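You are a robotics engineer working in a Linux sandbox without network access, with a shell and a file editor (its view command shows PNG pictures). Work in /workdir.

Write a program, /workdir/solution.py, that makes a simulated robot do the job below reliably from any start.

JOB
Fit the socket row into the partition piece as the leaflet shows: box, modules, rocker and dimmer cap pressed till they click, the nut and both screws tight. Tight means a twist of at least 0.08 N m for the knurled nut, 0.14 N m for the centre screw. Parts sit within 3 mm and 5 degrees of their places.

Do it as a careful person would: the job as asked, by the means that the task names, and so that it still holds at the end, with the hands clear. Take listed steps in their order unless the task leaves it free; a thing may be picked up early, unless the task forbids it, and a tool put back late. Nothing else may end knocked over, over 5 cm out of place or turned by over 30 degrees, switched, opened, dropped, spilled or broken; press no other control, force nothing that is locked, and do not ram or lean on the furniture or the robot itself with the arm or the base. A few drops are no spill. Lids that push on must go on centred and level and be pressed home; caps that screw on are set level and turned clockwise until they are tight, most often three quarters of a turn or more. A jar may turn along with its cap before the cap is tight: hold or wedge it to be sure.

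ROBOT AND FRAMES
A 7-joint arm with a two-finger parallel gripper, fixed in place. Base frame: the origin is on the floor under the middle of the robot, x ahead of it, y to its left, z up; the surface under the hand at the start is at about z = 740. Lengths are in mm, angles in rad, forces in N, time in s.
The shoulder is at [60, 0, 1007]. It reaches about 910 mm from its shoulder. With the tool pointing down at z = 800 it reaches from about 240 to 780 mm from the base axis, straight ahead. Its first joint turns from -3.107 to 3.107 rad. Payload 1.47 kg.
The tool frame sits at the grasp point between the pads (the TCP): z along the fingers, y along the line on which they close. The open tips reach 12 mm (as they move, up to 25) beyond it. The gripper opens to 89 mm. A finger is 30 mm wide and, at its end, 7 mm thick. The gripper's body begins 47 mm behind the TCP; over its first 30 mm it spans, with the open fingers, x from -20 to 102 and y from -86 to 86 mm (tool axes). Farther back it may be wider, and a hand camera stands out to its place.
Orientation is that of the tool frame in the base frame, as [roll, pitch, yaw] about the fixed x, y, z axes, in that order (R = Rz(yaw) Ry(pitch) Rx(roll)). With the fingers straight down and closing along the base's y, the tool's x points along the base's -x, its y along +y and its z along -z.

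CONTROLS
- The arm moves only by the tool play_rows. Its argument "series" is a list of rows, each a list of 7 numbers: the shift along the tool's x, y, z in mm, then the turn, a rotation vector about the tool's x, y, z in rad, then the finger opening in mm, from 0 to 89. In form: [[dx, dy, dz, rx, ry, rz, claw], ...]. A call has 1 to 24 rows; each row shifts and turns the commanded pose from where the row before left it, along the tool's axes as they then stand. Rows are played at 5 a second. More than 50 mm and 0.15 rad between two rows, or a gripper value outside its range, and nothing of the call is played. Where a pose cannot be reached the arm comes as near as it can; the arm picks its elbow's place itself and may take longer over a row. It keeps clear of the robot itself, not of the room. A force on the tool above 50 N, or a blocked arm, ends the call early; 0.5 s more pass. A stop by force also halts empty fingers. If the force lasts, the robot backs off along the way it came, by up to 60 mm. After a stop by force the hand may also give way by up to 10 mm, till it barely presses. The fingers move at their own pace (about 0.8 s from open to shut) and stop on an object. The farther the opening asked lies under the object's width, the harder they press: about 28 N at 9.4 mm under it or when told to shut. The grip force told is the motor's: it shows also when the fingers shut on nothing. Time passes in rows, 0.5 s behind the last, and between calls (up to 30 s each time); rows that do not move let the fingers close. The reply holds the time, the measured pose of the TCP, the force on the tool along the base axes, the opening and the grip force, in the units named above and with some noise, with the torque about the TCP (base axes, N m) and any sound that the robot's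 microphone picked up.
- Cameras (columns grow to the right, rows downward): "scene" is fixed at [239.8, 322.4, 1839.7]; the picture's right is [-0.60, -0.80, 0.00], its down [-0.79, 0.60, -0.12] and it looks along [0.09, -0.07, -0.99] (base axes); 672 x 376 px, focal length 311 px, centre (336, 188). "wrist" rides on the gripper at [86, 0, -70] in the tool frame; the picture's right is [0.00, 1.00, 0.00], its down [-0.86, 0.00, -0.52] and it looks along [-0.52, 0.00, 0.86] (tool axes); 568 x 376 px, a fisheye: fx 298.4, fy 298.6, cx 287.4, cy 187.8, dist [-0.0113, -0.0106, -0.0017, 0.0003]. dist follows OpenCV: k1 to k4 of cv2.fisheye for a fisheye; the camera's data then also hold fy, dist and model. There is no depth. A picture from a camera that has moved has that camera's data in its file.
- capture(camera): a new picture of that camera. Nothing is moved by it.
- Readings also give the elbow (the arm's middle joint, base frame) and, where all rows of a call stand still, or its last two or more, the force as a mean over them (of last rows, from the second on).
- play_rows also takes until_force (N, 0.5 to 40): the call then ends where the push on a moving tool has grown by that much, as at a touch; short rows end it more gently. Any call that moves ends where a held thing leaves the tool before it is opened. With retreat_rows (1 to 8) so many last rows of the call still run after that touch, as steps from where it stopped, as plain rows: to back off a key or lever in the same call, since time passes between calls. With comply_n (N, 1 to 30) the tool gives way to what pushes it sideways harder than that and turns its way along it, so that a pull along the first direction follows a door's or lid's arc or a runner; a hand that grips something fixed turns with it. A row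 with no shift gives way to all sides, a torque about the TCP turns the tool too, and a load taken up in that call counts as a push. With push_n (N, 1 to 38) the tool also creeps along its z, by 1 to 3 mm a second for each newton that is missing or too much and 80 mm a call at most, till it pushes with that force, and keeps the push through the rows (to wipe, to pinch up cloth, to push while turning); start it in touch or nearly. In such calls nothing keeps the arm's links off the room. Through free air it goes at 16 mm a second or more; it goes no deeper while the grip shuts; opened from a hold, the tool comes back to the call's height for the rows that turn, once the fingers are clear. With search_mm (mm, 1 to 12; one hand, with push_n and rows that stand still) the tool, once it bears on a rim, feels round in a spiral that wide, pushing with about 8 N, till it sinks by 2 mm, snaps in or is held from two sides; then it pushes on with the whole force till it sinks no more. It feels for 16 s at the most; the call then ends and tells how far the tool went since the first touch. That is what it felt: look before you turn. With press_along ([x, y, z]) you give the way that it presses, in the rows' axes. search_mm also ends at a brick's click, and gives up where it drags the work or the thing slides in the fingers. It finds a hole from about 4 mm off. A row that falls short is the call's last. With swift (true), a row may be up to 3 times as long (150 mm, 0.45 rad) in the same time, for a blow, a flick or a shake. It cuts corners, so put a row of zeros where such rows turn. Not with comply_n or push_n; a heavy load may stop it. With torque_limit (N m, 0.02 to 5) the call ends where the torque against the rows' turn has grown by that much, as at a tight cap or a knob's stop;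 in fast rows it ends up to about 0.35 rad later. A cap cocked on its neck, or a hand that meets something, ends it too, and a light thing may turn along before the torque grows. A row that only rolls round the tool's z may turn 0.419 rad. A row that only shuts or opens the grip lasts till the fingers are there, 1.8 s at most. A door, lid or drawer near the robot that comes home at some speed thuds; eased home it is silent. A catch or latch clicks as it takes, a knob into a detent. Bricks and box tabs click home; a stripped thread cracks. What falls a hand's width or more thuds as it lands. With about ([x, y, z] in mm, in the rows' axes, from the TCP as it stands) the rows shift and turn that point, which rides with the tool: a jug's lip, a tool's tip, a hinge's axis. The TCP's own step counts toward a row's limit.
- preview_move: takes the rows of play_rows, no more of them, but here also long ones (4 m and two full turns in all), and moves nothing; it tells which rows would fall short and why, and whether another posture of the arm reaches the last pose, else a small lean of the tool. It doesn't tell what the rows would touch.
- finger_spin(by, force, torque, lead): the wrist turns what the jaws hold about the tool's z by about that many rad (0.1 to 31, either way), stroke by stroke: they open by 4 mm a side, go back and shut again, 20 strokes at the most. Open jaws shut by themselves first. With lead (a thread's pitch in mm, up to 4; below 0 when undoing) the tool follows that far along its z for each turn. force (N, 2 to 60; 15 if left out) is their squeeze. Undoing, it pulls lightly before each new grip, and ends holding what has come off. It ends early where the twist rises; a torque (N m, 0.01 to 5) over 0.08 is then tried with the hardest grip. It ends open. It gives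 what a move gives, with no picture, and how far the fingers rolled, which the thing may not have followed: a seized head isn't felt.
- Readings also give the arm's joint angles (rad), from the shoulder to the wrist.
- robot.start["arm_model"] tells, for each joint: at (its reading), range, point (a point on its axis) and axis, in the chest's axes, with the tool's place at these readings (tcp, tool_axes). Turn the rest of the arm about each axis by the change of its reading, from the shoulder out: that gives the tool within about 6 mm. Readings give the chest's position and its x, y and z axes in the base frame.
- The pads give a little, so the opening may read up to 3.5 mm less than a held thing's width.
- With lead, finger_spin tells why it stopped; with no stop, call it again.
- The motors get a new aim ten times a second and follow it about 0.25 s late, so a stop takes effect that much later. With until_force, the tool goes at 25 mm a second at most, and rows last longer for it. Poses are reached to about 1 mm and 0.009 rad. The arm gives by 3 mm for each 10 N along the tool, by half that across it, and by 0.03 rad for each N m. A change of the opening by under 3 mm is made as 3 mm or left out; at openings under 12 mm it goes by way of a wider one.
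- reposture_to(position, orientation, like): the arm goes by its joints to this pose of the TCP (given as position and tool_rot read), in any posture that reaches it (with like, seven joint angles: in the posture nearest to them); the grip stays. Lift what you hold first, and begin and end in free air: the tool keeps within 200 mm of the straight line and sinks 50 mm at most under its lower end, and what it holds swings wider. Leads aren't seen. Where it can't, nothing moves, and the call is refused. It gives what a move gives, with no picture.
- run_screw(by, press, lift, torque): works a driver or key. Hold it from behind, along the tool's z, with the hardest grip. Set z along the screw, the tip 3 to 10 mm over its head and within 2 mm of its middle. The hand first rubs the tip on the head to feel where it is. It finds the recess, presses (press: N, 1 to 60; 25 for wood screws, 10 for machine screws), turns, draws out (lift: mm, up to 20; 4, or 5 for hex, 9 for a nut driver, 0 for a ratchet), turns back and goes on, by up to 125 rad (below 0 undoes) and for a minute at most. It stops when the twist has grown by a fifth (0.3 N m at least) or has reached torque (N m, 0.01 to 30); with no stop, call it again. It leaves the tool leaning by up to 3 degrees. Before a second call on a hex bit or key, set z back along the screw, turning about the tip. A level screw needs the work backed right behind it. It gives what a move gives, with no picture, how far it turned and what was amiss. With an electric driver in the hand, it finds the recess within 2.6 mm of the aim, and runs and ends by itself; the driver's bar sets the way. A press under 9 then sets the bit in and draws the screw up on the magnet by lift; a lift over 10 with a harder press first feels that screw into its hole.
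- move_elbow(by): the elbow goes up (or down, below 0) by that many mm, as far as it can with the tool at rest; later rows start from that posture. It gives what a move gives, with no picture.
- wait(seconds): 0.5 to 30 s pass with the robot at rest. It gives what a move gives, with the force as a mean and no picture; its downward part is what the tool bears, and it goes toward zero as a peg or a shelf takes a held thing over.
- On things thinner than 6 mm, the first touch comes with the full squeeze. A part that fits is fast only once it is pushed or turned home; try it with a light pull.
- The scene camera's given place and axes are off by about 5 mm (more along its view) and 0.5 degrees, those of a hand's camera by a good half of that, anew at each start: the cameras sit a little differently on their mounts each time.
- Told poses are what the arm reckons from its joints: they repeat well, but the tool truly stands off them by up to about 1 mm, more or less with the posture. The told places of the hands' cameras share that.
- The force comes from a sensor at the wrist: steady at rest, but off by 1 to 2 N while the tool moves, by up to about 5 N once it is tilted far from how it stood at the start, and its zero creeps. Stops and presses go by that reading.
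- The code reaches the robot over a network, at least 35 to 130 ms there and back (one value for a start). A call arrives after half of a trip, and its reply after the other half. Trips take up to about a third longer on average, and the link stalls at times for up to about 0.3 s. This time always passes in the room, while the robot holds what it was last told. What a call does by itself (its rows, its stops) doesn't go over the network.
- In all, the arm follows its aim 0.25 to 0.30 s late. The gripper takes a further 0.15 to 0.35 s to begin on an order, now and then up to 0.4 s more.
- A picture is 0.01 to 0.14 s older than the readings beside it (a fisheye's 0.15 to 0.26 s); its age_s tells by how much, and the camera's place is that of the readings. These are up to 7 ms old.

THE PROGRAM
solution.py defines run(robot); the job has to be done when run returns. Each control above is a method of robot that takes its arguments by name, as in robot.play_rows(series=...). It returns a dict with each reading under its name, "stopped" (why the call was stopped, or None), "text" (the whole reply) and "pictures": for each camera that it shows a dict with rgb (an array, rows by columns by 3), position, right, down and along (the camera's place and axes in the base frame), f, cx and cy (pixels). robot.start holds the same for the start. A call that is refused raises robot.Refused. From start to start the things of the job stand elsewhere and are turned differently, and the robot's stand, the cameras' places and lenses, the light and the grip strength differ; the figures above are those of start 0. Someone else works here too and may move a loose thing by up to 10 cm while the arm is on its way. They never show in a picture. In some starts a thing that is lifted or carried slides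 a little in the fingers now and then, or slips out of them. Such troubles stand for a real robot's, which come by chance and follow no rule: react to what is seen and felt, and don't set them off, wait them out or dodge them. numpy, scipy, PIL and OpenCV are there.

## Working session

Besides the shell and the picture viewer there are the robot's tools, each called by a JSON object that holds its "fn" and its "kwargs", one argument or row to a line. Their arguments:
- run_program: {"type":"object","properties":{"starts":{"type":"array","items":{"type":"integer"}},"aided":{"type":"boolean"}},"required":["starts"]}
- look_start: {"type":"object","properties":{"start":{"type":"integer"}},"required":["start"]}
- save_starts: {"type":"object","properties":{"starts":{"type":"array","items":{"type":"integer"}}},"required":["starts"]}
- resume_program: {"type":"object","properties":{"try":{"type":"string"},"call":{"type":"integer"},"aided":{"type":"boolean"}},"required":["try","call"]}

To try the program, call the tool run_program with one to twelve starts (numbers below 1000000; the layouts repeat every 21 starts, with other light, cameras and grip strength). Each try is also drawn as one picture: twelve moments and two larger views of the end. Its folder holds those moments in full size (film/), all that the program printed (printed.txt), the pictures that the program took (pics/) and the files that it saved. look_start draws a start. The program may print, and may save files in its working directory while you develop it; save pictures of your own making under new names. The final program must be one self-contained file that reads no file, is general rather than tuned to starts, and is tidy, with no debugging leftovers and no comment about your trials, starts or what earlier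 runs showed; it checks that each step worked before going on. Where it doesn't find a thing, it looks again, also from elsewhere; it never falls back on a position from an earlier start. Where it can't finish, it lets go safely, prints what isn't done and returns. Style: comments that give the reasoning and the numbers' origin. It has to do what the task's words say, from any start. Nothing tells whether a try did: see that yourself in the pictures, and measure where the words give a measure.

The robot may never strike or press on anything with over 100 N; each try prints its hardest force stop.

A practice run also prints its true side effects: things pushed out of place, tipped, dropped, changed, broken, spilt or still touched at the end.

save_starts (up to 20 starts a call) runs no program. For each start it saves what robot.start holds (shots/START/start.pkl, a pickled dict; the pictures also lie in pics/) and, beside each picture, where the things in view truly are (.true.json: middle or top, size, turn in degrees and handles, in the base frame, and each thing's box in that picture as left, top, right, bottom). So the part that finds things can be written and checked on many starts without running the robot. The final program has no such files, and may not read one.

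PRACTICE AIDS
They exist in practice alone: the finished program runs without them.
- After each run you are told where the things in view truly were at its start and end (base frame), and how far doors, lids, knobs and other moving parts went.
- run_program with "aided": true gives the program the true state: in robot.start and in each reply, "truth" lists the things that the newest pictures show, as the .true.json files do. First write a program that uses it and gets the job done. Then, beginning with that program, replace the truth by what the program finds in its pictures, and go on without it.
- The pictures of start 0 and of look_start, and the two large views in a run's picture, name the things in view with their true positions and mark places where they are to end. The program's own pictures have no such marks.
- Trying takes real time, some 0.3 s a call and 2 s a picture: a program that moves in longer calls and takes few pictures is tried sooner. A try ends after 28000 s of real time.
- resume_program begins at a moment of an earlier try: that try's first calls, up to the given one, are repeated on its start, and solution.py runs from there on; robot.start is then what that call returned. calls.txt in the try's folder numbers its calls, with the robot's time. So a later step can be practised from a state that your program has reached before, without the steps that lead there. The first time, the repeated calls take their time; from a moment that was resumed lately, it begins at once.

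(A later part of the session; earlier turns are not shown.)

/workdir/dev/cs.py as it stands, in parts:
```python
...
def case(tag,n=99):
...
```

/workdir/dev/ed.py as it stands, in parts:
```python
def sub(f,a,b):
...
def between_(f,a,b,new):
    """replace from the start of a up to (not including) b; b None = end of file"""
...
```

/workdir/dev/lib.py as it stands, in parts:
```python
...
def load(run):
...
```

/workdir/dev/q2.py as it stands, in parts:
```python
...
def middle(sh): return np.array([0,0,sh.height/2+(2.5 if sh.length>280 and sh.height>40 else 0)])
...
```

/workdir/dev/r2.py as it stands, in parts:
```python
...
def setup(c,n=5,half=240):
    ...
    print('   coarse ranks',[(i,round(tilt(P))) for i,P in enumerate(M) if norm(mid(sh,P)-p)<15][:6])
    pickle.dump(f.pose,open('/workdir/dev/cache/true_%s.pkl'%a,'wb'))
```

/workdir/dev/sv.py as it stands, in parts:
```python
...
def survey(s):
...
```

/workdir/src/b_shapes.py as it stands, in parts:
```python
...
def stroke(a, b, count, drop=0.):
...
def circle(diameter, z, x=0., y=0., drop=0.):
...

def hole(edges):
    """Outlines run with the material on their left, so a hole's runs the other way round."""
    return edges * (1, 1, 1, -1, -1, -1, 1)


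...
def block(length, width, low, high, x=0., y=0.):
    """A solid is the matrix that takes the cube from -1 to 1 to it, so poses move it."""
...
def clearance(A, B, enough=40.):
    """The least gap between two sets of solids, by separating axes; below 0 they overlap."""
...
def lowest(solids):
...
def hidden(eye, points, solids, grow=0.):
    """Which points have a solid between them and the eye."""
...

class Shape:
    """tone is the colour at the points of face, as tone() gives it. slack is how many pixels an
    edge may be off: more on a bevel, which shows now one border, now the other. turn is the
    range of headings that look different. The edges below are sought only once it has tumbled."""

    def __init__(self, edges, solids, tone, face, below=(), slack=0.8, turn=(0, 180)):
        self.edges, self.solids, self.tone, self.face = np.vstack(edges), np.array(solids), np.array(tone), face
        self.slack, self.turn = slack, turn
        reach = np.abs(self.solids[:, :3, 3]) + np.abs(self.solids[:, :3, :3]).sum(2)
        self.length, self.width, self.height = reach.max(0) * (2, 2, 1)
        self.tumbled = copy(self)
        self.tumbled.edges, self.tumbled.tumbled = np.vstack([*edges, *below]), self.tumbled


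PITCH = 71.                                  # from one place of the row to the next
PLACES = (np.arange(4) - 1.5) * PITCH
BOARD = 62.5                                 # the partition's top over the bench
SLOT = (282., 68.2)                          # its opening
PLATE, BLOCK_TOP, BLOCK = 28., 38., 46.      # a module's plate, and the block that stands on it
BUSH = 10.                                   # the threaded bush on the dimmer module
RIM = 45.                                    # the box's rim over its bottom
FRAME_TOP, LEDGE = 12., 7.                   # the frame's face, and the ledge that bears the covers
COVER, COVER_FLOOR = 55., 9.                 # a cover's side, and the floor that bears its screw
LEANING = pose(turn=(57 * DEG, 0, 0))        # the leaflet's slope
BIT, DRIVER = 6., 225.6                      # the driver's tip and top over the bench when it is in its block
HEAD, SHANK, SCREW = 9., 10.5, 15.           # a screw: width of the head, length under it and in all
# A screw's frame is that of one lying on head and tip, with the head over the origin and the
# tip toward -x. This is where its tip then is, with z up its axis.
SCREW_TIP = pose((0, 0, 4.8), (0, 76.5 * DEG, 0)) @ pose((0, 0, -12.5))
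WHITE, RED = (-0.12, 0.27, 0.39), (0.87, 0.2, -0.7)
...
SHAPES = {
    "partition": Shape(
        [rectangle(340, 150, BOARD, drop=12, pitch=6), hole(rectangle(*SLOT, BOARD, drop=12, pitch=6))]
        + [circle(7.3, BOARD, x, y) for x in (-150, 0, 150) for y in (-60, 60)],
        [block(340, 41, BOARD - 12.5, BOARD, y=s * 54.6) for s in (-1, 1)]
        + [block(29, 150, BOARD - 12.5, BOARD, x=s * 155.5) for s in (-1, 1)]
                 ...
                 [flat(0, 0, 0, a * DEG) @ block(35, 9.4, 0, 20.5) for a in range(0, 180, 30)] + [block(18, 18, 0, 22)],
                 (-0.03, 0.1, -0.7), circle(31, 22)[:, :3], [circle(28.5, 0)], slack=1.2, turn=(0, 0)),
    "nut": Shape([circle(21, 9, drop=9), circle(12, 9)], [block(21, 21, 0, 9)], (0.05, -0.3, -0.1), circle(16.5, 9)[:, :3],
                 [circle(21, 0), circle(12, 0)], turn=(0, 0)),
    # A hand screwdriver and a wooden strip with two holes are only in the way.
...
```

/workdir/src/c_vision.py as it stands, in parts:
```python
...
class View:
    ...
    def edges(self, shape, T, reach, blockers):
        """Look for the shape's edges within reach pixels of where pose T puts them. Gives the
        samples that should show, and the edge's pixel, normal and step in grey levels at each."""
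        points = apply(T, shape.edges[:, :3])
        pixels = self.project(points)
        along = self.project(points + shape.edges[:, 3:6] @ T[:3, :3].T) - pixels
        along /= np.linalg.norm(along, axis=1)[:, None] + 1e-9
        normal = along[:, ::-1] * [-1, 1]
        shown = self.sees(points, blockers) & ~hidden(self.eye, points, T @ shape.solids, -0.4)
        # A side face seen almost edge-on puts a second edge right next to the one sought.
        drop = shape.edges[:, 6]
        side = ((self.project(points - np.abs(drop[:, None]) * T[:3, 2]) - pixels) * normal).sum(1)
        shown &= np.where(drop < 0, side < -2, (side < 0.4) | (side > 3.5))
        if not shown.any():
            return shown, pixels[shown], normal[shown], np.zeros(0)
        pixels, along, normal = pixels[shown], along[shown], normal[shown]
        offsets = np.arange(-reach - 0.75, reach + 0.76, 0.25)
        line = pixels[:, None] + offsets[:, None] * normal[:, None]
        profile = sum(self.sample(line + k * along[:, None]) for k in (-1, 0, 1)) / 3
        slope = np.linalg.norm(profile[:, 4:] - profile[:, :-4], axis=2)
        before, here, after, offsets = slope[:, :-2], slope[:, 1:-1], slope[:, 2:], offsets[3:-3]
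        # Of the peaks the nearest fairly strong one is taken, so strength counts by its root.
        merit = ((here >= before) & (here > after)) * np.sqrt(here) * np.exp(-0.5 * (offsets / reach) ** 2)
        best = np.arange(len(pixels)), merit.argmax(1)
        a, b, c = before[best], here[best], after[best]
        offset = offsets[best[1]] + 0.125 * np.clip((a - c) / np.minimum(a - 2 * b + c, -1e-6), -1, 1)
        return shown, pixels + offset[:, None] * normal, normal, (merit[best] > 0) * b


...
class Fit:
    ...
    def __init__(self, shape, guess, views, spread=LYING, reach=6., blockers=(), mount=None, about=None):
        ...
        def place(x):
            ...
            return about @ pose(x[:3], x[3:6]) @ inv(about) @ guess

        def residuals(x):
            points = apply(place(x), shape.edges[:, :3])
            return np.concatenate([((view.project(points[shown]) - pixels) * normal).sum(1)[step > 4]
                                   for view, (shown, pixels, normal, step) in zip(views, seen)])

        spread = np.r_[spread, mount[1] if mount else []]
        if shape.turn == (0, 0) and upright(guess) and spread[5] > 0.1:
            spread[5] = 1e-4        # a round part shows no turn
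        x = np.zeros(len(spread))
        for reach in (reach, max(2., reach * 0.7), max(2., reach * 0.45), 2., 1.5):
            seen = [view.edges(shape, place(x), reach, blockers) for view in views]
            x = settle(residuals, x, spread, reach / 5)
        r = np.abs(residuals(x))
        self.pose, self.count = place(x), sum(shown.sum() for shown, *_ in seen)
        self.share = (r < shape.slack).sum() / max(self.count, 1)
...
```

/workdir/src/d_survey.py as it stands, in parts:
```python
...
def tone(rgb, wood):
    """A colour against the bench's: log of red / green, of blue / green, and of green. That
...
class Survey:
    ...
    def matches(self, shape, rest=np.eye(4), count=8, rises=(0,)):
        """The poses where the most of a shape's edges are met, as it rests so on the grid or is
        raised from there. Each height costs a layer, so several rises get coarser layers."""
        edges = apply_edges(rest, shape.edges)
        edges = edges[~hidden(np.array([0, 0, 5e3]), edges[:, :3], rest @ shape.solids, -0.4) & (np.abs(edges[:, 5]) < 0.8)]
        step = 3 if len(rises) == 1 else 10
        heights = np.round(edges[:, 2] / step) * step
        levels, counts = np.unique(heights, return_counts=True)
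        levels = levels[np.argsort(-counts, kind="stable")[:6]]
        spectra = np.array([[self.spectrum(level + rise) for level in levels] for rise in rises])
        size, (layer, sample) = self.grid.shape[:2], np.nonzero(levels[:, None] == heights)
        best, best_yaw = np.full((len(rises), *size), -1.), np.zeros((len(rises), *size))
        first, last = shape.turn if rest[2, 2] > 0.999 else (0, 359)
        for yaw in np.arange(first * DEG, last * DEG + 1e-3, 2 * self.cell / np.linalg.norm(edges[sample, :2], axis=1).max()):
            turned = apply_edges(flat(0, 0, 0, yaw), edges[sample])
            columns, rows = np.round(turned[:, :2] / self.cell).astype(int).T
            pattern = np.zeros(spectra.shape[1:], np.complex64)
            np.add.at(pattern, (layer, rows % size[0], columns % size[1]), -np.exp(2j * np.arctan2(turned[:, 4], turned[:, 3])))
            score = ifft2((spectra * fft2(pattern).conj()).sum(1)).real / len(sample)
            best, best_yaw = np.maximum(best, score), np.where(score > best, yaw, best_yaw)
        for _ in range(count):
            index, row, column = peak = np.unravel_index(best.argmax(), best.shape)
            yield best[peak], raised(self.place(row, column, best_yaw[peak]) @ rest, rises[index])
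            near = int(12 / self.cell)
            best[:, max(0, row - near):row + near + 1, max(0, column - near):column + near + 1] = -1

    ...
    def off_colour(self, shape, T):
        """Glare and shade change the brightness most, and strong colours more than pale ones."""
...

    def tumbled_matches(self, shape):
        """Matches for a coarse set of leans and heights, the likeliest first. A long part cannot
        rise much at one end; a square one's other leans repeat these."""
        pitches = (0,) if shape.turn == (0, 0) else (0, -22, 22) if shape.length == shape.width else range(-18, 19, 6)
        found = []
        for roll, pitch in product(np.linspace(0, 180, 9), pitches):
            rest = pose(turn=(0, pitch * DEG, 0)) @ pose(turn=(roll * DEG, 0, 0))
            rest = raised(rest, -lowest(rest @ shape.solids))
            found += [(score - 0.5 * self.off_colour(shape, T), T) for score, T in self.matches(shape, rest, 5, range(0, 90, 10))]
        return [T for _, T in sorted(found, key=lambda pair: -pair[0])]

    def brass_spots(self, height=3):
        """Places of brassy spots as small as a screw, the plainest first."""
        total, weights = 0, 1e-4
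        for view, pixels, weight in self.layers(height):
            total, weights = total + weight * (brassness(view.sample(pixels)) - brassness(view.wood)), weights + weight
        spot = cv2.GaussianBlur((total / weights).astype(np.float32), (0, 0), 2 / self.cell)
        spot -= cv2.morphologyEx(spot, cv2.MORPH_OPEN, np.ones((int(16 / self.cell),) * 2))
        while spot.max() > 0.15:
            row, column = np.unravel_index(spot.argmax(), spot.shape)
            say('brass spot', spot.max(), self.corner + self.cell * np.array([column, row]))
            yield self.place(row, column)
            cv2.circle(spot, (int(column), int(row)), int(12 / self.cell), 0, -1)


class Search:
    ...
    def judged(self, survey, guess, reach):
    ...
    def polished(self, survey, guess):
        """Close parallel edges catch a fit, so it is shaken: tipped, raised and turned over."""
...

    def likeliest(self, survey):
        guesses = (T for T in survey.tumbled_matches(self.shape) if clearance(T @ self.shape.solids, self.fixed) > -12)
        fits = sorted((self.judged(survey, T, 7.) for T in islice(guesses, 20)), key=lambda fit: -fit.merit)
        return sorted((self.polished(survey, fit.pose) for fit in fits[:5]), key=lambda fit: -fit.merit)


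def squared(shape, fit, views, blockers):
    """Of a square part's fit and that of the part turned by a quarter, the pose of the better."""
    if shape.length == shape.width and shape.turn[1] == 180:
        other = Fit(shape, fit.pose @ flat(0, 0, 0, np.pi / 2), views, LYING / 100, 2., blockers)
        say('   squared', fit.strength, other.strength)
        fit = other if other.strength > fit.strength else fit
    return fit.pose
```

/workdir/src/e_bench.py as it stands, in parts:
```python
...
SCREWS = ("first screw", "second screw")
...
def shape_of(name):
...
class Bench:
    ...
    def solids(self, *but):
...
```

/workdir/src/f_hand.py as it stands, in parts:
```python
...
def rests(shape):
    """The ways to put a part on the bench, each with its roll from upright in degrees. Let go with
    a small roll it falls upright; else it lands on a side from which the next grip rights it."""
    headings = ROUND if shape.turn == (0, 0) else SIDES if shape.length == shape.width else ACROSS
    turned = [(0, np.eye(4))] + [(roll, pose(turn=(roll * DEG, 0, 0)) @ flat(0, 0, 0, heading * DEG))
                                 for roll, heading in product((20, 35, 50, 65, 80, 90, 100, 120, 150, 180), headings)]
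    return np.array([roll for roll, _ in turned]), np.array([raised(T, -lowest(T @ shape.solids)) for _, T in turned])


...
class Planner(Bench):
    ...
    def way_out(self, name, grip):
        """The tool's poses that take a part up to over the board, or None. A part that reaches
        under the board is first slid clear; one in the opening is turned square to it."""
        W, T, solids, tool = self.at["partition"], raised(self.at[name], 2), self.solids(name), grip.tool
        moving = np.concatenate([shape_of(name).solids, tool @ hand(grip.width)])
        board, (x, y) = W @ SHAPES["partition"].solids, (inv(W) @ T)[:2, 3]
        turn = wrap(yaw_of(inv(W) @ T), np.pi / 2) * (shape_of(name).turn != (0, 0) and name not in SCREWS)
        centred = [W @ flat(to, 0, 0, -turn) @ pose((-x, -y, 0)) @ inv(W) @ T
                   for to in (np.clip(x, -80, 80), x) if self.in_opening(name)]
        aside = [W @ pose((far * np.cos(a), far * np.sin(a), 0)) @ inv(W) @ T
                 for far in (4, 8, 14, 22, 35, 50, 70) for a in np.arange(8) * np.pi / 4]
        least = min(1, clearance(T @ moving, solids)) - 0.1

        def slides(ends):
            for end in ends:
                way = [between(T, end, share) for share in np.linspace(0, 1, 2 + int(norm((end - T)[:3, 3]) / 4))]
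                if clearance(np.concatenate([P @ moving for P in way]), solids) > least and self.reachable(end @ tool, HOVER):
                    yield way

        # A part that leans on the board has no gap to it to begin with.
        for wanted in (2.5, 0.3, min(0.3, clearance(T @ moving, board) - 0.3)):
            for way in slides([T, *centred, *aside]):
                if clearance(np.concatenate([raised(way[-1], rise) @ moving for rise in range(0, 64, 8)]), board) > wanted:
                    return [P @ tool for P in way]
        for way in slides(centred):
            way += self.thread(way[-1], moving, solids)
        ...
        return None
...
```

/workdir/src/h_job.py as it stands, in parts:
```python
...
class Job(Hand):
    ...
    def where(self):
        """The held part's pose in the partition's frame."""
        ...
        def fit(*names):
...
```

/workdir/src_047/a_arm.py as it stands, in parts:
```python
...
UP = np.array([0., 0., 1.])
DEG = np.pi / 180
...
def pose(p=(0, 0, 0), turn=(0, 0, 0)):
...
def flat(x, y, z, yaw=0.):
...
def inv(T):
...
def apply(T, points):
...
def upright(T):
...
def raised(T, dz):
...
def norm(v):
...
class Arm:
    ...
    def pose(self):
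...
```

```bash
cd /workdir && cat > /tmp/e7.py <<'E'
import sys; sys.path.insert(0,'/workdir/dev')
from ed import *
between_('b_shapes.py','class Shape:','PITCH = 71.','''class Shape:
    """tone is the colour at the points of face, as tone() gives it. slack is how many pixels an
    edge may be off: more on a bevel, which shows now one border, now the other. turn is the
    range of headings that look different. The edges below are sought only once it has tumbled."""

    def __init__(self, edges, solids, tone, face, below=(), slack=0.8, turn=(0, 180)):
        self.edges, self.solids, self.tone, self.face = np.vstack(edges), np.array(solids), np.array(tone), face
        self.slack, self.turn, self.round = slack, turn, turn == (0, 0)
        reach = np.abs(self.solids[:, :3, 3]) + np.abs(self.solids[:, :3, :3]).sum(2)
        self.length, self.width, self.height = reach.max(0) * (2, 2, 1)
        self.tumbled = copy(self)
        self.tumbled.edges, self.tumbled.tumbled = np.vstack([*edges, *below]), self.tumbled
        self.tumbled.slack = max(slack, 1.1)
        if self.round:
            self.tumbled.face = face - self.height / 2 * UP

    def showing(self, T, eye):
        """The edge samples that the part itself leaves in sight. Of the lines down a round
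        part's side only those show that lie on its outline."""
        points = apply(T, self.edges[:, :3])
        shown = ~hidden(eye, points, T @ self.solids, -0.4)
        if self.round:
            ray, out = apply(inv(T), eye)[:2] - self.edges[:, :2], self.edges[:, :2]
            grazing = np.abs((ray * out).sum(1)) < np.sin(7.5 * DEG) * np.linalg.norm(ray, axis=1) * np.linalg.norm(out, axis=1)
            shown = np.where(self.edges[:, 5] > 0.99, grazing, shown)
        return shown


''')
sub('b_shapes.py','''def hole(edges):''','''def barrel(diameter, height):
    """A round part's foot, and lines down its side every 15 degrees."""
    ends = diameter / 2 * np.exp(1j * np.arange(24) * np.pi / 12)
    return np.vstack([stroke((end.real, end.imag, 0), (end.real, end.imag, height), 10) for end in ends])


def hole(edges):''')
sub('b_shapes.py','''A round part's foot, and lines down its side every''','''Lines down a round part's side, every''')
sub('b_shapes.py','[circle(28.5, 0)], slack=1.2','[circle(28.5, 0), barrel(36.2, 20)], slack=1.2')
sub('b_shapes.py','[circle(21, 0), circle(12, 0)], turn','[circle(21, 0), circle(12, 0), barrel(21, 9)], turn')
sub('b_shapes.py','''[block(21, 21, 0, 9)], (0.05''','''[flat(0, 0, 0, a * DEG) @ block(20.4, 5.4, 0, 9) for a in range(0, 180, 30)],
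                 (0.05''')
sub('c_vision.py','''& ~hidden(self.eye, points, T @ shape.solids, -0.4)''','''& shape.showing(T, self.eye)''')
sub('c_vision.py','''if shape.turn == (0, 0) and upright(guess)''','''if shape.round and upright(guess)''')
sub('d_survey.py','''        edges = edges[~hidden(np.array([0, 0, 5e3]), edges[:, :3], rest @ shape.solids, -0.4) & (np.abs(edges[:, 5]) < 0.8)]''','''        edges = edges[shape.showing(rest, 5e3 * UP) & (np.abs(edges[:, 5]) < 0.8)]''')
between_('d_survey.py','    def tumbled_matches(','    def brass_spots(','''    def tumbled_matches(self, shape, step):
        """Scores and poses for rolls so many degrees apart and at all heights, the likeliest
        first. A long part cannot rise much at one end; a square one's other leans repeat these."""
        pitches = (0,) if shape.round else (0, -22, 22) if shape.length == shape.width else range(-18, 19, 6)
        found = []
        for roll, pitch in product(np.arange(0, 181, step), pitches):
            rest = pose(turn=(0, pitch * DEG, 0)) @ pose(turn=(roll * DEG, 0, 0))
            rest = raised(rest, -lowest(rest @ shape.solids))
            found += [(score - 0.5 * self.off_colour(shape, T), T) for score, T in self.matches(shape, rest, 5, range(0, 90, 10))]
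        return sorted(found, key=lambda pair: -pair[0])

''')
between_('d_survey.py','    def likeliest(','def squared(','''    def matches(self, survey, step):
        return (T for _, T in survey.tumbled_matches(self.shape, step) if clearance(T @ self.shape.solids, self.fixed) > -12)

    def places(self, survey):
        """The poses of the best matches, one for each place. From afar the place is surer than the lean."""
        found = []
        for T in self.matches(survey, 30):
            if all(norm((self.shape.middle(T) - self.shape.middle(other))[:2]) > 30 for other in found):
                found.append(T)
                yield T

    def best(self, survey):
        fits = sorted((self.judged(survey, T, 7.) for T in islice(self.matches(survey, 15), 20)), key=lambda fit: -fit.merit)
        return max((self.polished(survey, fit.pose) for fit in fits[:3]), key=lambda fit: fit.merit, default=None)


''')
sub('b_shapes.py','''    def showing(self''','''    def middle(self, T):
        return apply(T, self.height / 2 * UP)

    def showing(self''')
s=open('/workdir/src/f_hand.py').read().replace('shape.turn == (0, 0)','shape.round').replace('shape_of(name).turn != (0, 0)','not shape_of(name).round'); open('/workdir/src/f_hand.py','w').write(s)
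E
python3 /tmp/e7.py; cd dev; cat > r3.py <<'E'
# stage 1 only: rank of the true place
from r2 import *
tags=sorted(f[:-4] for f in os.listdir('/workdir/dev/cases'))
tags=[t for t in tags if not sys.argv[2:] or any(a in t for a in sys.argv[2:])][int(sys.argv[1])::2]
out=[]
for a in tags:
    c=pickle.load(open('/workdir/dev/cases/%s.pkl'%a,'rb'))
    if not c['truth'] or c['name'] in SCREWS or len(c['views'])<8 or (c['name'] in('box','frame') and not sys.argv[2:]) or a in('048_43_16','048_43_17'): continue
    c=case(a,5); t0=time.time(); S,se=setup(c); sh=SHAPES[c['name']]; p=np.array(c['truth']['centre'])
    d=[norm((sh.middle(T)-p)[:2]) for T in islice(se.places(S),12)]
    r=[i for i,x in enumerate(d) if x<25]
    out.append('%s %s/%d r%s d%.0f'%(a[4:],c['name'][:8],c['truth']['tilt'],r[0] if r else '-',d[r[0]] if r else norm((S.frame[:3,3]-p)[:2])))
print(' | '.join(out))
E
cat > two.sh <<'E'
#!/bin/bash
export OMP_NUM_THREADS=1 OPENBLAS_NUM_THREADS=1; cd /workdir/dev; s=$1; shift
python3 $s 0 "$@" > /tmp/o1 2>&1 & python3 $s 1 "$@" > /tmp/o2 2>&1; wait; cat /tmp/o1 /tmp/o2
E
chmod +x two.sh; time ./two.sh r3.py
```

```text
42_00 power mo/3 r0 d2 | 42_02 switch m/59 r- d17 | 42_06 data cov/25 r0 d2 | 42_08 rocker/180 r0 d4 | 42_10 rocker/0 r0 d1 | 42_12 nut/15 r0 d1 | 42_14 cap/180 r0 d2 | 43_02 power mo/5 r0 d1 | 43_04 data mod/0 r0 d1 | 43_14 dimmer c/180 r0 d1 | 43_18 cap/86 r1 d7 | 46_01 switch m/0 r0 d3 | 50_00 data mod/33 r0 d3 | 50_02 dimmer m/3 r0 d2 | 50_04 socket c/1 r0 d4 | 50_08 rocker/0 r0 d0 | 50_10 cap/0 r0 d2 | 51_01 power mo/0 r0 d1 | 51_05 socket c/0 r0 d1
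42_01 switch m/180 r0 d3 | 42_07 data cov/0 r0 d1 | 42_09 rocker/90 r0 d1 | 42_11 dimmer c/24 r0 d1 | 42_13 cap/180 r0 d3 | 42_15 cap/86 r0 d3 | 43_03 data mod/32 r0 d3 | 43_05 dimmer m/136 r0 d4 | 43_09 socket c/0 r0 d2 | 43_13 rocker/0 r0 d2 | 43_15 nut/90 r0 d2 | 46_02 dimmer m/49 r0 d3 | 50_01 data mod/0 r0 d0 | 50_03 dimmer m/3 r0 d3 | 50_07 data cov/2 r0 d0 | 50_09 nut/0 r0 d3 | 51_02 data mod/40 r0 d2 | 51_06 data cov/25 r0 d1
real	2m10.458s
user	4m8.114s
sys	0m1.384s
```

```bash
cd /workdir && wc -l src/*.py && cat build.sh && cat src/d_survey.py
```

```text
   275 src/a_arm.py
   258 src/b_shapes.py
   184 src/c_vision.py
    56 src/d_screw.py
   183 src/d_survey.py
   340 src/e_bench.py
   296 src/f_hand.py
   199 src/g_take.py
   354 src/h_job.py
    11 src/z_run.py
  2156 total
#!/bin/bash
# build.sh main.py : development build with tracing
cd /workdir; cat src/[a-y]_*.py dev/trace.py dev/aid.py "$@" > solution.py


# ---------------------------------------------------------------- finding things

def tone(rgb, wood):
    """A colour against the bench's: log of red / green, of blue / green, and of green. That
    takes out the camera's colour cast and exposure."""
    red, green, blue = np.moveaxis(np.log((rgb + 10) / (wood + 10)), -1, 0)
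    return np.stack([red - green, blue - green, green], -1)


class Survey:
    """Pictures from above, laid over each other on a grid round a level pose. An edge falls on
    the same cell in all of them only when the grid is set at its height."""

    def __init__(self, views, frame, half, cell=1.5):
        self.views, self.frame, self.cell = views, frame, cell
        x, y = (np.arange(-size, size, cell) for size in half)
        self.corner, self.grid = np.array([x[0], y[0]]), np.stack([*np.meshgrid(x, y), np.zeros((len(y), len(x)))], -1)
        self.cover(())

    def cover(self, solids, outlines=()):
        """Leave out of the pictures what is known already: solids whole, and of things that may
        bear the one sought, which are given as shape and pose, the edges."""
        self.clear, self.spectra = [view.clear(solids) for view in self.views], {}
        for view in self.views:
            view.explain(outlines)

    def place(self, row, column, yaw=0.):
        return self.frame @ flat(*(self.corner + self.cell * np.array([column, row])), 0, yaw)

    def layers(self, height):
        """Each picture's pixels on the grid, with a weight that falls off with distance and slant."""
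        points = apply(self.frame, self.grid + height * UP)
        for view, clear in zip(self.views, self.clear):
            pixels = view.project(points)
            steep = (view.eye[2] - points[..., 2]) / np.linalg.norm(points - view.eye, axis=-1)
            yield view, pixels, (view.sample(pixels, clear) > 0.9) * np.maximum(steep - 0.5, 0) ** 2

    def spectrum(self, height):
        """Edges as complex numbers with twice their angle, so that dark-light and light-dark
        count alike. They saturate from a step of 5 grey levels a cell, above the wood's grain."""
        if height not in self.spectra:
            total, weights = 0, 0.01
            for view, pixels, weight in self.layers(height):
                image = view.sample(pixels)
                slope = cv2.Sobel(image, -1, 1, 0, scale=1 / 8) + 1j * cv2.Sobel(image, -1, 0, 1, scale=1 / 8)
                edge = (slope ** 2).mean(2)
                total, weights = total + weight * view.sample(pixels, view.new) * edge / (np.abs(edge) + 25), weights + weight
            self.spectra[height] = fft2((total / weights).astype(np.complex64))
        return self.spectra[height]

    def matches(self, shape, rest=np.eye(4), count=8, rises=(0,)):
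        """The poses where the most of a shape's edges are met, as it rests so on the grid or is
        raised from there. Each height costs a layer, so several rises get coarser layers."""
        edges = apply_edges(rest, shape.edges)
        edges = edges[shape.showing(rest, 5e3 * UP) & (np.abs(edges[:, 5]) < 0.8)]
        step = 3 if len(rises) == 1 else 10
        heights = np.round(edges[:, 2] / step) * step
        levels, counts = np.unique(heights, return_counts=True)
        levels = levels[np.argsort(-counts, kind="stable")[:6]]
        spectra = np.array([[self.spectrum(level + rise) for level in levels] for rise in rises])
        size, (layer, sample) = self.grid.shape[:2], np.nonzero(levels[:, None] == heights)
        best, best_yaw = np.full((len(rises), *size), -1.), np.zeros((len(rises), *size))
        first, last = shape.turn if rest[2, 2] > 0.999 else (0, 359)
        for yaw in np.arange(first * DEG, last * DEG + 1e-3, 2 * self.cell / np.linalg.norm(edges[sample, :2], axis=1).max()):
            turned = apply_edges(flat(0, 0, 0, yaw), edges[sample])
            columns, rows = np.round(turned[:, :2] / self.cell).astype(int).T
            pattern = np.zeros(spectra.shape[1:], np.complex64)
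            np.add.at(pattern, (layer, rows % size[0], columns % size[1]), -np.exp(2j * np.arctan2(turned[:, 4], turned[:, 3])))
            score = ifft2((spectra * fft2(pattern).conj()).sum(1)).real / len(sample)
            best, best_yaw = np.maximum(best, score), np.where(score > best, yaw, best_yaw)
        for _ in range(count):
            index, row, column = peak = np.unravel_index(best.argmax(), best.shape)
            yield best[peak], raised(self.place(row, column, best_yaw[peak]) @ rest, rises[index])
            near = int(12 / self.cell)
            best[:, max(0, row - near):row + near + 1, max(0, column - near):column + near + 1] = -1

    def tone_at(self, points):
        """The colour at some points; the median over the pictures sets glare aside."""
        tones = []
        for view, clear in zip(self.views, self.clear):
            pixels = view.project(points)[None]
            shown = view.sample(pixels, clear)[0] > 0.9
            if shown.mean() > 0.6 and norm((points.mean(0) - view.eye)[:2]) < 1.1 * (view.eye[2] - points[0, 2]):
                tones.append(np.median(tone(view.sample(pixels)[0, shown], view.wood), 0))
        return np.median(tones, 0) if tones else np.full(3, 9.)

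    def off_colour(self, shape, T):
        """Glare and shade change the brightness most, and strong colours more than pale ones."""
        return norm((self.tone_at(apply(T, shape.face)) - shape.tone) * (1, 1, 0.25)) / (0.3 + norm(shape.tone[:2]))

    def nearest(self, T):
        return sorted(self.views, key=lambda view: norm((view.eye - T[:3, 3]) * (1, 1, 0.5)))[:4]

    def find(self, name, blockers=(), least=0.1):
        """Where a thing stands on the bench, or None. Edges propose places and the colour picks among them."""
        shape = SHAPES[name]
        merit, T = max(((score - self.off_colour(shape, T), T) for score, T in self.matches(shape)), key=lambda pair: pair[0])
        fit = Fit(shape, T, self.nearest(T), LYING, 4 * shape.slack + 1, blockers)
        say('find', name, 'merit %.2f' % merit, 'share %.2f' % fit.share, fit.count)
        return squared(shape, fit, self.nearest(T), blockers) if merit > least and fit.good(0.45) else None

    def tumbled_matches(self, shape, step):
        """Scores and poses for rolls so many degrees apart and at all heights, the likeliest
        first. A long part cannot rise much at one end; a square one's other leans repeat these."""
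        pitches = (0,) if shape.round else (0, -22, 22) if shape.length == shape.width else range(-18, 19, 6)
        found = []
        for roll, pitch in product(np.arange(0, 181, step), pitches):
            rest = pose(turn=(0, pitch * DEG, 0)) @ pose(turn=(roll * DEG, 0, 0))
            rest = raised(rest, -lowest(rest @ shape.solids))
            found += [(score - 0.5 * self.off_colour(shape, T), T) for score, T in self.matches(shape, rest, 5, range(0, 90, 10))]
        return sorted(found, key=lambda pair: -pair[0])

    def brass_spots(self, height=3):
        """Places of brassy spots as small as a screw, the plainest first."""
        total, weights = 0, 1e-4
        for view, pixels, weight in self.layers(height):
            total, weights = total + weight * (brassness(view.sample(pixels)) - brassness(view.wood)), weights + weight
        spot = cv2.GaussianBlur((total / weights).astype(np.float32), (0, 0), 2 / self.cell)
        spot -= cv2.morphologyEx(spot, cv2.MORPH_OPEN, np.ones((int(16 / self.cell),) * 2))
        while spot.max() > 0.15:
            row, column = np.unravel_index(spot.argmax(), spot.shape)
            say('brass spot', spot.max(), self.corner + self.cell * np.array([column, row]))
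            yield self.place(row, column)
            cv2.circle(spot, (int(column), int(row)), int(12 / self.cell), 0, -1)


class Search:
    """Weighs guesses at how a part lies that may have landed on any side and on anything. Of
    the solids that may bear it, the fixed ones cannot have given way."""

    def __init__(self, shape, level, solids, fixed):
        self.shape, self.level, self.solids = shape.tumbled, level, solids
        # Thin pins may stick through a part's hole.
        self.fixed = fixed[np.median(np.linalg.norm(fixed[:, :3, :3], axis=1), axis=1) > 5.5]

    def judged(self, survey, guess, reach):
        fit = Fit(self.shape, guess, survey.nearest(guess), TUMBLED, reach, self.fixed)
        own = fit.pose @ self.shape.solids
        floats = min(clearance(own, self.solids), lowest(own) - self.level)
        sunk = -min(clearance(own, self.fixed), lowest(own) - self.level)
        # Grain and stray edges give a strength of 0.2 anywhere; more samples above that tell more.
        evidence = (fit.strength - 0.2) * np.sqrt(fit.count / (2 * len(self.shape.edges)))
        fit.merit = evidence - 0.2 * survey.off_colour(self.shape, fit.pose) - 0.02 * max(floats - 1, sunk - 1, 0)
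        return fit

    def polished(self, survey, guess):
        """Close parallel edges catch a fit, so it is shaken: tipped, raised and turned over."""
        fit, height = self.judged(survey, guess, 5.), self.shape.height
        shakes = [pose(turn=sign * 0.12 * axis) for sign in (-1, 1) for axis in np.eye(3)[:2]] + [pose(5 * UP), pose(-5 * UP)]
        for _ in range(3):
            before, middle = fit.merit, pose(apply(fit.pose, (0, 0, height / 2)))
            guesses = [middle @ shake @ inv(middle) @ fit.pose for shake in shakes]
            guesses += [fit.pose @ pose((0, 0, height), (np.pi, 0, 0)), fit.pose @ flat(0, 0, 0, np.pi / 2)]
            fit = max([fit] + [self.judged(survey, guess, 4.) for guess in guesses], key=lambda fit: fit.merit)
            if fit.merit < before + 0.01:
                break
        return fit

    def matches(self, survey, step):
        return (T for _, T in survey.tumbled_matches(self.shape, step) if clearance(T @ self.shape.solids, self.fixed) > -12)

    def places(self, survey):
        """The poses of the best matches, one for each place. From afar the place is surer than the lean."""
        found = []
        for T in self.matches(survey, 30):
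            if all(norm((self.shape.middle(T) - self.shape.middle(other))[:2]) > 30 for other in found):
                found.append(T)
                yield T

    def best(self, survey):
        fits = sorted((self.judged(survey, T, 7.) for T in islice(self.matches(survey, 15), 20)), key=lambda fit: -fit.merit)
        return max((self.polished(survey, fit.pose) for fit in fits[:3]), key=lambda fit: fit.merit, default=None)


def squared(shape, fit, views, blockers):
    """Of a square part's fit and that of the part turned by a quarter, the pose of the better."""
    if shape.length == shape.width and shape.turn[1] == 180:
        other = Fit(shape, fit.pose @ flat(0, 0, 0, np.pi / 2), views, LYING / 100, 2., blockers)
        say('   squared', fit.strength, other.strength)
        fit = other if other.strength > fit.strength else fit
    return fit.pose
```

```bash
cd /workdir && cat src/e_bench.py
```

```text
# ---------------------------------------------------------------- the bench

SCREWS = ("first screw", "second screw")
PARTS = ("box", "frame", "dimmer module", "data module", "power module", "switch module",
         "socket cover", "data cover", "dimmer cover", "rocker", "cap", "nut")
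LIKELY, SURE = 0.15, 0.35         # merits of a lost part's pose in close pictures
# A camera that looks straight down, the top of its picture toward a level pose's +x.
LOOKING_DOWN = flat(0, 0, 0, -np.pi / 2) @ DOWN


def kind_of(name):
    return "screw" if name in SCREWS else name


def shape_of(name):
    return SHAPES[kind_of(name)]


class Bench:
    """Knows where the things are, and moves and looks without hitting them."""

    def __init__(self, robot):
        self.robot, self.arm = robot, Arm(robot)
        self.chain = self.arm.chain
        self.mount = np.eye(4)
        self.camera = inv(self.arm.pose) @ View(robot.start["pictures"]["wrist"]).told
        self.level = 740.                    # the task's figure, until the partition is touched
        self.at = {}                         # name: pose, of all that is known and not in the hand
        self.last = {}                       # where things were last that have to be looked for
        self.fitted = set()
        self.held, self.in_hand = None, None  # the name of what is in the hand, and its pose from the tool
        self.grip, self.gripped = None, 0.   # how it was taken, and the opening then

    def solids(self, *but):
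        found = [T @ shape_of(name).solids for name, T in self.at.items() if name not in but]
        return np.concatenate(found) if found else np.zeros((0, 4, 4))

    def stands(self, T):
        """Whether a pose is level on the bench."""
        return T[2, 2] > np.cos(2 * DEG) and T[2, 3] < self.level + 3

    def carried(self, T):
        return T @ self.in_hand @ shape_of(self.held).solids if self.held else np.zeros((0, 4, 4))

    def links(self, q):
        """The forearm and the wrist, which are about 100 mm thick."""
        _, points, _ = self.chain.forward(q)
        return np.array([beam(points[3], points[4], 50), beam(points[4], points[6], 45)])

    def room(self, q, solids):
        """How far the arm, the hand and its load are from everything at these joints."""
        T = self.chain.forward(q)[0]
        moving = np.concatenate([T @ hand(self.arm.width), self.carried(T), self.links(q)])
        return min(clearance(moving, solids), lowest(moving) - self.level)

    def aloft(self, q):
        """Joints for the tool pulled in and up, over everything, with the same bearing and roll."""
        bearing = self.chain.polar(self.chain.forward(q)[0])[1]
        x, y = self.chain.shoulder[:2] + 400 * np.array([np.cos(bearing), np.sin(bearing)])
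        high = self.chain.solve(flat(x, y, self.level + 380 + 130 * (self.held == "driver"), bearing) @ DOWN)
        return np.r_[high[:6], q[6]]

    def ways(self, goal):
        """The ways by the joints that leave room enough: the direct one, then ever higher ones."""
        start, solids = self.arm.joints, self.solids()
        wanted = min(25, 0.8 * self.room(start, solids), 0.8 * self.room(goal, solids))
        higher = ([self.chain.solve(raised(self.chain.forward(q)[0], rise), q) for q in (start, goal)] for rise in (40, 80, 160))
        for stops in ([], *higher, [self.aloft(goal)], [self.aloft(start)]):
            way = [start, *(q for q in stops if q is not None), goal]
            if all(self.room(a + (b - a) * share, solids) >= wanted for a, b in zip(way, way[1:])
                   for share in np.linspace(0, 1, 3 + int(np.abs(b - a).max() / 0.1))):
                yield way[1:-1]

    def carry(self, way):
        """The robot's own moves are so fast that a part which slips is thrown. Rows of 25 mm
        follow the same way at 125 mm a second, so that it just drops."""
        poses = [self.arm.aim]
        for a, b in zip(way, way[1:]):
            for share in np.linspace(0, 1, 2 + int(np.abs(b - a).max() / 0.005))[1:]:
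                T = self.chain.forward(a + (b - a) * share)[0]
                step = inv(poses[-1]) @ T
                if norm(step[:3, 3]) > 22 or norm(turn_of(step)) > 0.12 or share == 1:
                    poses.append(T)
        if self.arm.play(poses[1:]):
            raise Trouble("the arm was stopped on its way")

    def travel(self, T):
        """Go to a pose in free air."""
        arm, goal = self.arm, self.chain.solve(T)
        if goal is None:
            raise Trouble("a pose is out of reach")
        for skip in (0, 0, 1, 3):
            stops = next(islice(self.ways(goal), skip, None), [self.aloft(arm.joints), self.aloft(goal)])
            with suppress(Refusal):
                if self.held:
                    self.carry([arm.joints, *stops, goal])
                else:
                    for q in stops:
                        arm.swing(self.chain.forward(q)[0], q)
                return arm.swing(T, goal)
            # From an odd posture the joints may find no way; rows bring the tool upright first.
            arm.lift(40)
            arm.line(self.chain.forward(self.aloft(arm.joints))[0], step=25)
        raise Trouble("the arm finds no way")

    def snap(self):
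        """A wrist picture. It may be 0.26 s old and the arm 0.3 s late, so stand first. The
        camera is placed from the tool, against which its own told place wanders by a mm."""
        self.arm.play([], still=1)
        reply = self.robot.capture(camera="wrist")
        view = View(reply["pictures"]["wrist"], self.arm.pose, self.arm.width, self.camera).mounted(self.mount)
        keep(view, self.held, reply.get("truth"))
        return view

    def look(self, point, height, heading=0.):
        """A picture of a point from that far above, or None. Where the arm cannot bring the
        camera straight over it, the camera leans."""
        frame, solids = flat(*point[:2], self.level, self.chain.polar(pose(point))[1] + heading), self.solids()
        for lean in np.array([0, 10, -10, 20, -20, 30, -30, 40, -40]) * DEG:
            T = frame @ pose((-height * np.tan(lean), 0, height), (0, -lean, 0)) @ LOOKING_DOWN @ inv(self.camera)
            q = self.chain.solve(T)
            if q is not None and self.room(q, solids) > 20:
                with suppress(Trouble):
                    self.travel(T)
                    view = self.snap()
                    return view.meter(self.at["partition"]) if "partition" in self.at else view
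        return None

    def look_at(self, points, height):
        return [view for view in (self.look(point, height) for point in points) if view]

    def look_over(self, frame, xs, ys, height):
        """Pictures of a grid of points, taken to and fro."""
        return self.look_at(apply(frame, [(x, y, 0) for row, y in enumerate(ys) for x in xs[::(-1) ** row]]), height)

    def blockers(self, view, *but):
        return np.concatenate([self.solids(*but), self.carried(view.tool)])

    def shows(self, view, name):
        """Whether enough of a thing is in sight to measure it; a screw has to show whole."""
        points = np.vstack(ScrewFit.PARTS) if name in SCREWS else shape_of(name).edges[:, :3]
        return view.sees(apply(self.at[name], points), self.solids(name)).mean() > (0.95 if name in SCREWS else 0.4)

    def refit(self, name, view, spread=LYING, reach=8.):
        """Correct a thing's place from a picture. False if it is not where it was."""
        shape, blockers = shape_of(name), self.blockers(view, name)
        fit = ScrewFit(self.at[name], view) if name in SCREWS else Fit(shape, self.at[name], [view], spread, reach, blockers)
        if fit.good():
            self.at[name] = fit.pose if name in SCREWS else squared(shape, fit, [view], blockers)
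        return fit.good()

    def calibrate(self):
        """The told camera pose is off by some mm. Pictures of the partition from four rolls of
        the wrist show by how much, but for the height, which a light touch gives."""
        arm, views, centre = self.arm, [], self.at["partition"]
        bearing = self.chain.polar(centre)[1]
        for roll in (-130, -45, 45, 130):
            self.travel(flat(*centre[:2, 3], self.level + 195, bearing + roll * DEG) @ DOWN)
            views.append(self.snap().meter(centre))
        spread = np.array([15, 15, 5, 0.003, 0.003, 0.1])
        fit = Fit(SHAPES["partition"], centre, views, spread, 14., mount=(np.eye(4), MOUNT))
        over = flat(*fit.pose[:2, 3], self.level + BOARD + tip(20), yaw_of(fit.pose)) @ flat(0, -55, 0, np.pi / 2) @ DOWN
        self.travel(raised(over, 60))
        arm.grip(20)
        arm.line(raised(over, 12), until_force=3)
        if not arm.line(raised(over, -12), step=1.5, until_force=3):
            raise Trouble("the partition was not felt where it was seen")
        self.level = arm.pose[2, 3] - tip(20) - BOARD
        arm.lift(60)
        arm.grip(89)
        spread[2] = 0.05
        fit = Fit(SHAPES["partition"], flat(*fit.pose[:2, 3], self.level, yaw_of(fit.pose)), views, spread, 6.,
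                  mount=(fit.mount, MOUNT))
        if not fit.good(0.7):
            raise Trouble("the partition does not fit its pictures")
        self.mount, self.at["partition"] = fit.mount, flat(*fit.pose[:2, 3], self.level, yaw_of(fit.pose))
        say("mount", self.mount[:3, 3], turn_of(self.mount) / DEG, self.level, fit.share, turn_of(fit.pose) / DEG)
        return views

    def find_partition(self):
        """From 560 mm up the fisheye takes in all that the arm can reach in one direction."""
        self.arm.lift(max(0, self.level + 380 - self.arm.pose[2, 3]))
        for bearing in np.array([0, 40, -40, 80, -80]) * DEG:
            frame = flat(*self.chain.shoulder[:2], self.level, bearing) @ pose((480, 0, 0))
            view = self.look(frame[:3, 3], 560)
            if view:
                survey = Survey([view], frame, (400, 620), 3.)
                view.meter(next(survey.matches(SHAPES["partition"]))[1])
                T = survey.find("partition", least=0.4)
                if T is not None:
                    # Its x runs to the right as the leaflet is read, from the robot's side.
                    away = (T[:3, 3] - self.chain.shoulder) @ T[:3, 1] > 0
                    self.at["partition"] = flat(*T[:2, 3], self.level, yaw_of(T) + np.pi * (not away))
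                    return
        raise Trouble("the partition is not found")

    def spot(self, name, survey, least=0.1):
        """Search a survey for a thing, with all that is known left out of it. Gives whether it is there."""
        self.at.pop(name, None)
        survey.cover(self.solids())
        if name not in SCREWS:
            T = survey.find(name, self.solids(), least)
            if T is not None:
                self.at[name] = T
            return T is not None
        # From afar a screw is a speck. A close look shows whether it is one, and how it lies.
        near = (T for T in survey.brass_spots() if self.chain.polar(T)[0] < 860)
        for T, _ in zip(near, range(4)):
            for heading in (0, 50 * DEG, -50 * DEG):
                view = self.look(T[:3, 3], 215, heading)
                if view and view.sees(raised(T, 3)[None, :3, 3], self.solids())[0]:
                    fit = ScrewFit(T, view)
                    if fit.good():
                        self.at[name] = fit.pose
                        return True
                    break
        return False

    def survey_bench(self, shift=0., height=400.):
        """Twelve pictures cover the bench as far as the arm reaches; from 400 mm up the fingers
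        stay over the leaflet and the driver."""
        return self.look_over(self.at["partition"] @ pose((shift, shift, 0)), (-380, -140, 100, 320), (-150, 20, 190), height)

    @property
    def whole(self):
        """The middle and the half sizes of the bench, as far as it is searched."""
        return self.at["partition"] @ pose((-20, 50, 0)), (500, 330)

    def explore(self):
        """Find the tall things first, so that the camera can then be calibrated lower down."""
        self.find_partition()
        views = []
        for shift, height in ((0, 400), (-50, 440), (50, 440)):
            views += self.survey_bench(shift, height)
            behind = Survey(views, self.at["partition"] @ pose((0, 230, 0)), (450, 150))
            if self.spot("leaflet", behind) and self.spot("tool block", Survey(views, *self.whole)):
                break
        else:
            raise Trouble("the leaflet or the driver is not found")
        self.at["driver"] = self.at["tool block"]
        views += self.calibrate()
        survey = Survey([view.mounted(self.mount) for view in views], *self.whole)
        rough = self.at.pop("driver")
        self.spot("tool block", survey)
        self.at["driver"] = self.at.setdefault("tool block", rough)
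        for name in PARTS:
            self.spot(name, survey)
        for name in ("hand driver", "strip"):
            self.spot(name, survey, 0.3)
        for name in SCREWS:
            self.spot(name, survey)
        for name in (*PARTS, *SCREWS):
            if name not in self.at:
                # It may be hidden by another part, and is looked for again when its turn comes.
                with suppress(Trouble):
                    self.find_again(name)
        for name, T in self.at.items(): R = inv(self.at['partition']) @ T; say('at', name, R[:3, 3], round(yaw_of(R) / DEG))

    def lose(self, name):
        self.last[name] = self.at.pop(name)

    def account_for(self, name):
        """Find what has been lost sight of, so that nothing unknown lies in the way."""
        for other in set(self.last) - {name}:
            with suppress(Trouble):
                self.find_again(other)
        if name not in self.at:
            self.find_again(name)

    def check_round(self, name, view):
        """Correct a thing's place from a picture, and see whether the parts round it still lie
        as they did; someone may have moved one. Gives whether all is as known."""
        for other in set(PARTS) & set(self.at) - self.fitted - {name}:
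            T, shape = self.at[other], shape_of(other)
            blockers = self.solids(other)
            if norm((T - self.at[name])[:2, 3]) < 200 and view.sees(apply(T, shape.edges[:, :3]), blockers).mean() > 0.8:
                fit = Fit(shape, T, [view], LYING, 4., blockers)
                if fit.count >= 20 and not fit.good(0.3):
                    say('moved?', other, fit.share)
                    self.lose(other)
        if not self.refit(name, view):
            self.lose(name)
        return not self.last

    def search(self, name, views, frame, half):
        """Look for a lost part in these pictures, then closely at the likeliest places. Gives whether it is found."""
        shape, known = shape_of(name), [(shape_of(other), T) for other, T in self.at.items()]
        survey = Survey(views, frame, half, np.clip(shape.length / 20, 1.5, 3.5))
        if name in SCREWS or not views:
            return self.spot(name, survey)
        search = Search(shape, self.level, self.solids(), self.solids(*set(self.at) - self.fitted - {"partition"}))
        survey.cover(self.at["leaflet"] @ SHAPES["leaflet"].solids, known)
        seen, best = [], None
        for guess in search.likeliest(survey):
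            middle = apply(guess.pose, (0, 0, shape.height / 2))
            say('guess', name, 'merit %.2f' % guess.merit, middle, 'tilt %.0f' % (np.arccos(guess.pose[2, 2]) / DEG))
            if guess.merit < 0.03 or (best and best.merit > SURE):
                break
            close = next((close for close in seen if norm((middle - close.frame[:3, 3])[:2]) < 40), None)
            if close is None:
                # Pictures from three sides give the height.
                self.at[name], around = guess.pose, flat(*middle[:2], self.level)
                views = self.look_at(apply(around, circle(130, 0)[::57, :3]), middle[2] - self.level + 230)
                del self.at[name]
                close = Survey(views, around, (9, 9))
                close.cover((), known)
                seen.append(close)
            if close.views:
                fit = search.polished(close, guess.pose)
                say('close', 'merit %.2f' % fit.merit, 'share %.2f' % fit.share, apply(fit.pose, (0, 0, shape.height / 2)), 'tilt %.0f' % (np.arccos(fit.pose[2, 2]) / DEG))
                if fit.merit > (best.merit if best else LIKELY):
                    best, views = fit, close.views
        if best:
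            self.at[name] = self.settled(name, best.pose, views)
        return best is not None

    def settled(self, name, T, views):
        """A part that is about upright on the bench stands on it. The nut is alike from both sides."""
        shape = shape_of(name)
        if name == "nut" and T[2, 2] < 0:
            T = T @ pose((0, 0, shape.height), (np.pi, 0, 0))
        middle = apply(T, (0, 0, shape.height / 2))
        if T[2, 2] > np.cos(6 * DEG) and middle[2] < self.level + shape.height / 2 + 2.5 and name != "driver":
            return Fit(shape, flat(*middle[:2], self.level, yaw_of(T)), views, LYING, 3., self.solids()).pose
        return raised(T, max(0, self.level - lowest(T @ shape.solids)))

    def find_again(self, name):
        """Look round where a thing was last, then over the whole bench, from new places each time."""
        self.arm.grip(89)
        if name in self.last:
            frame = flat(*self.last.pop(name)[:2, 3], self.level, yaw_of(self.at["partition"]))
            views = self.look_over(frame, (-70, 70), (-70, 70), 330) + self.look_over(frame, [0], [0], 330)
            if self.search(name, views, frame, (240, 240)):
                return
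        for shift, height in ((30, 400), (-40, 330)):
            if self.search(name, self.survey_bench(shift, height), *self.whole):
                return
        raise Trouble(f"the {name} is not found")
```

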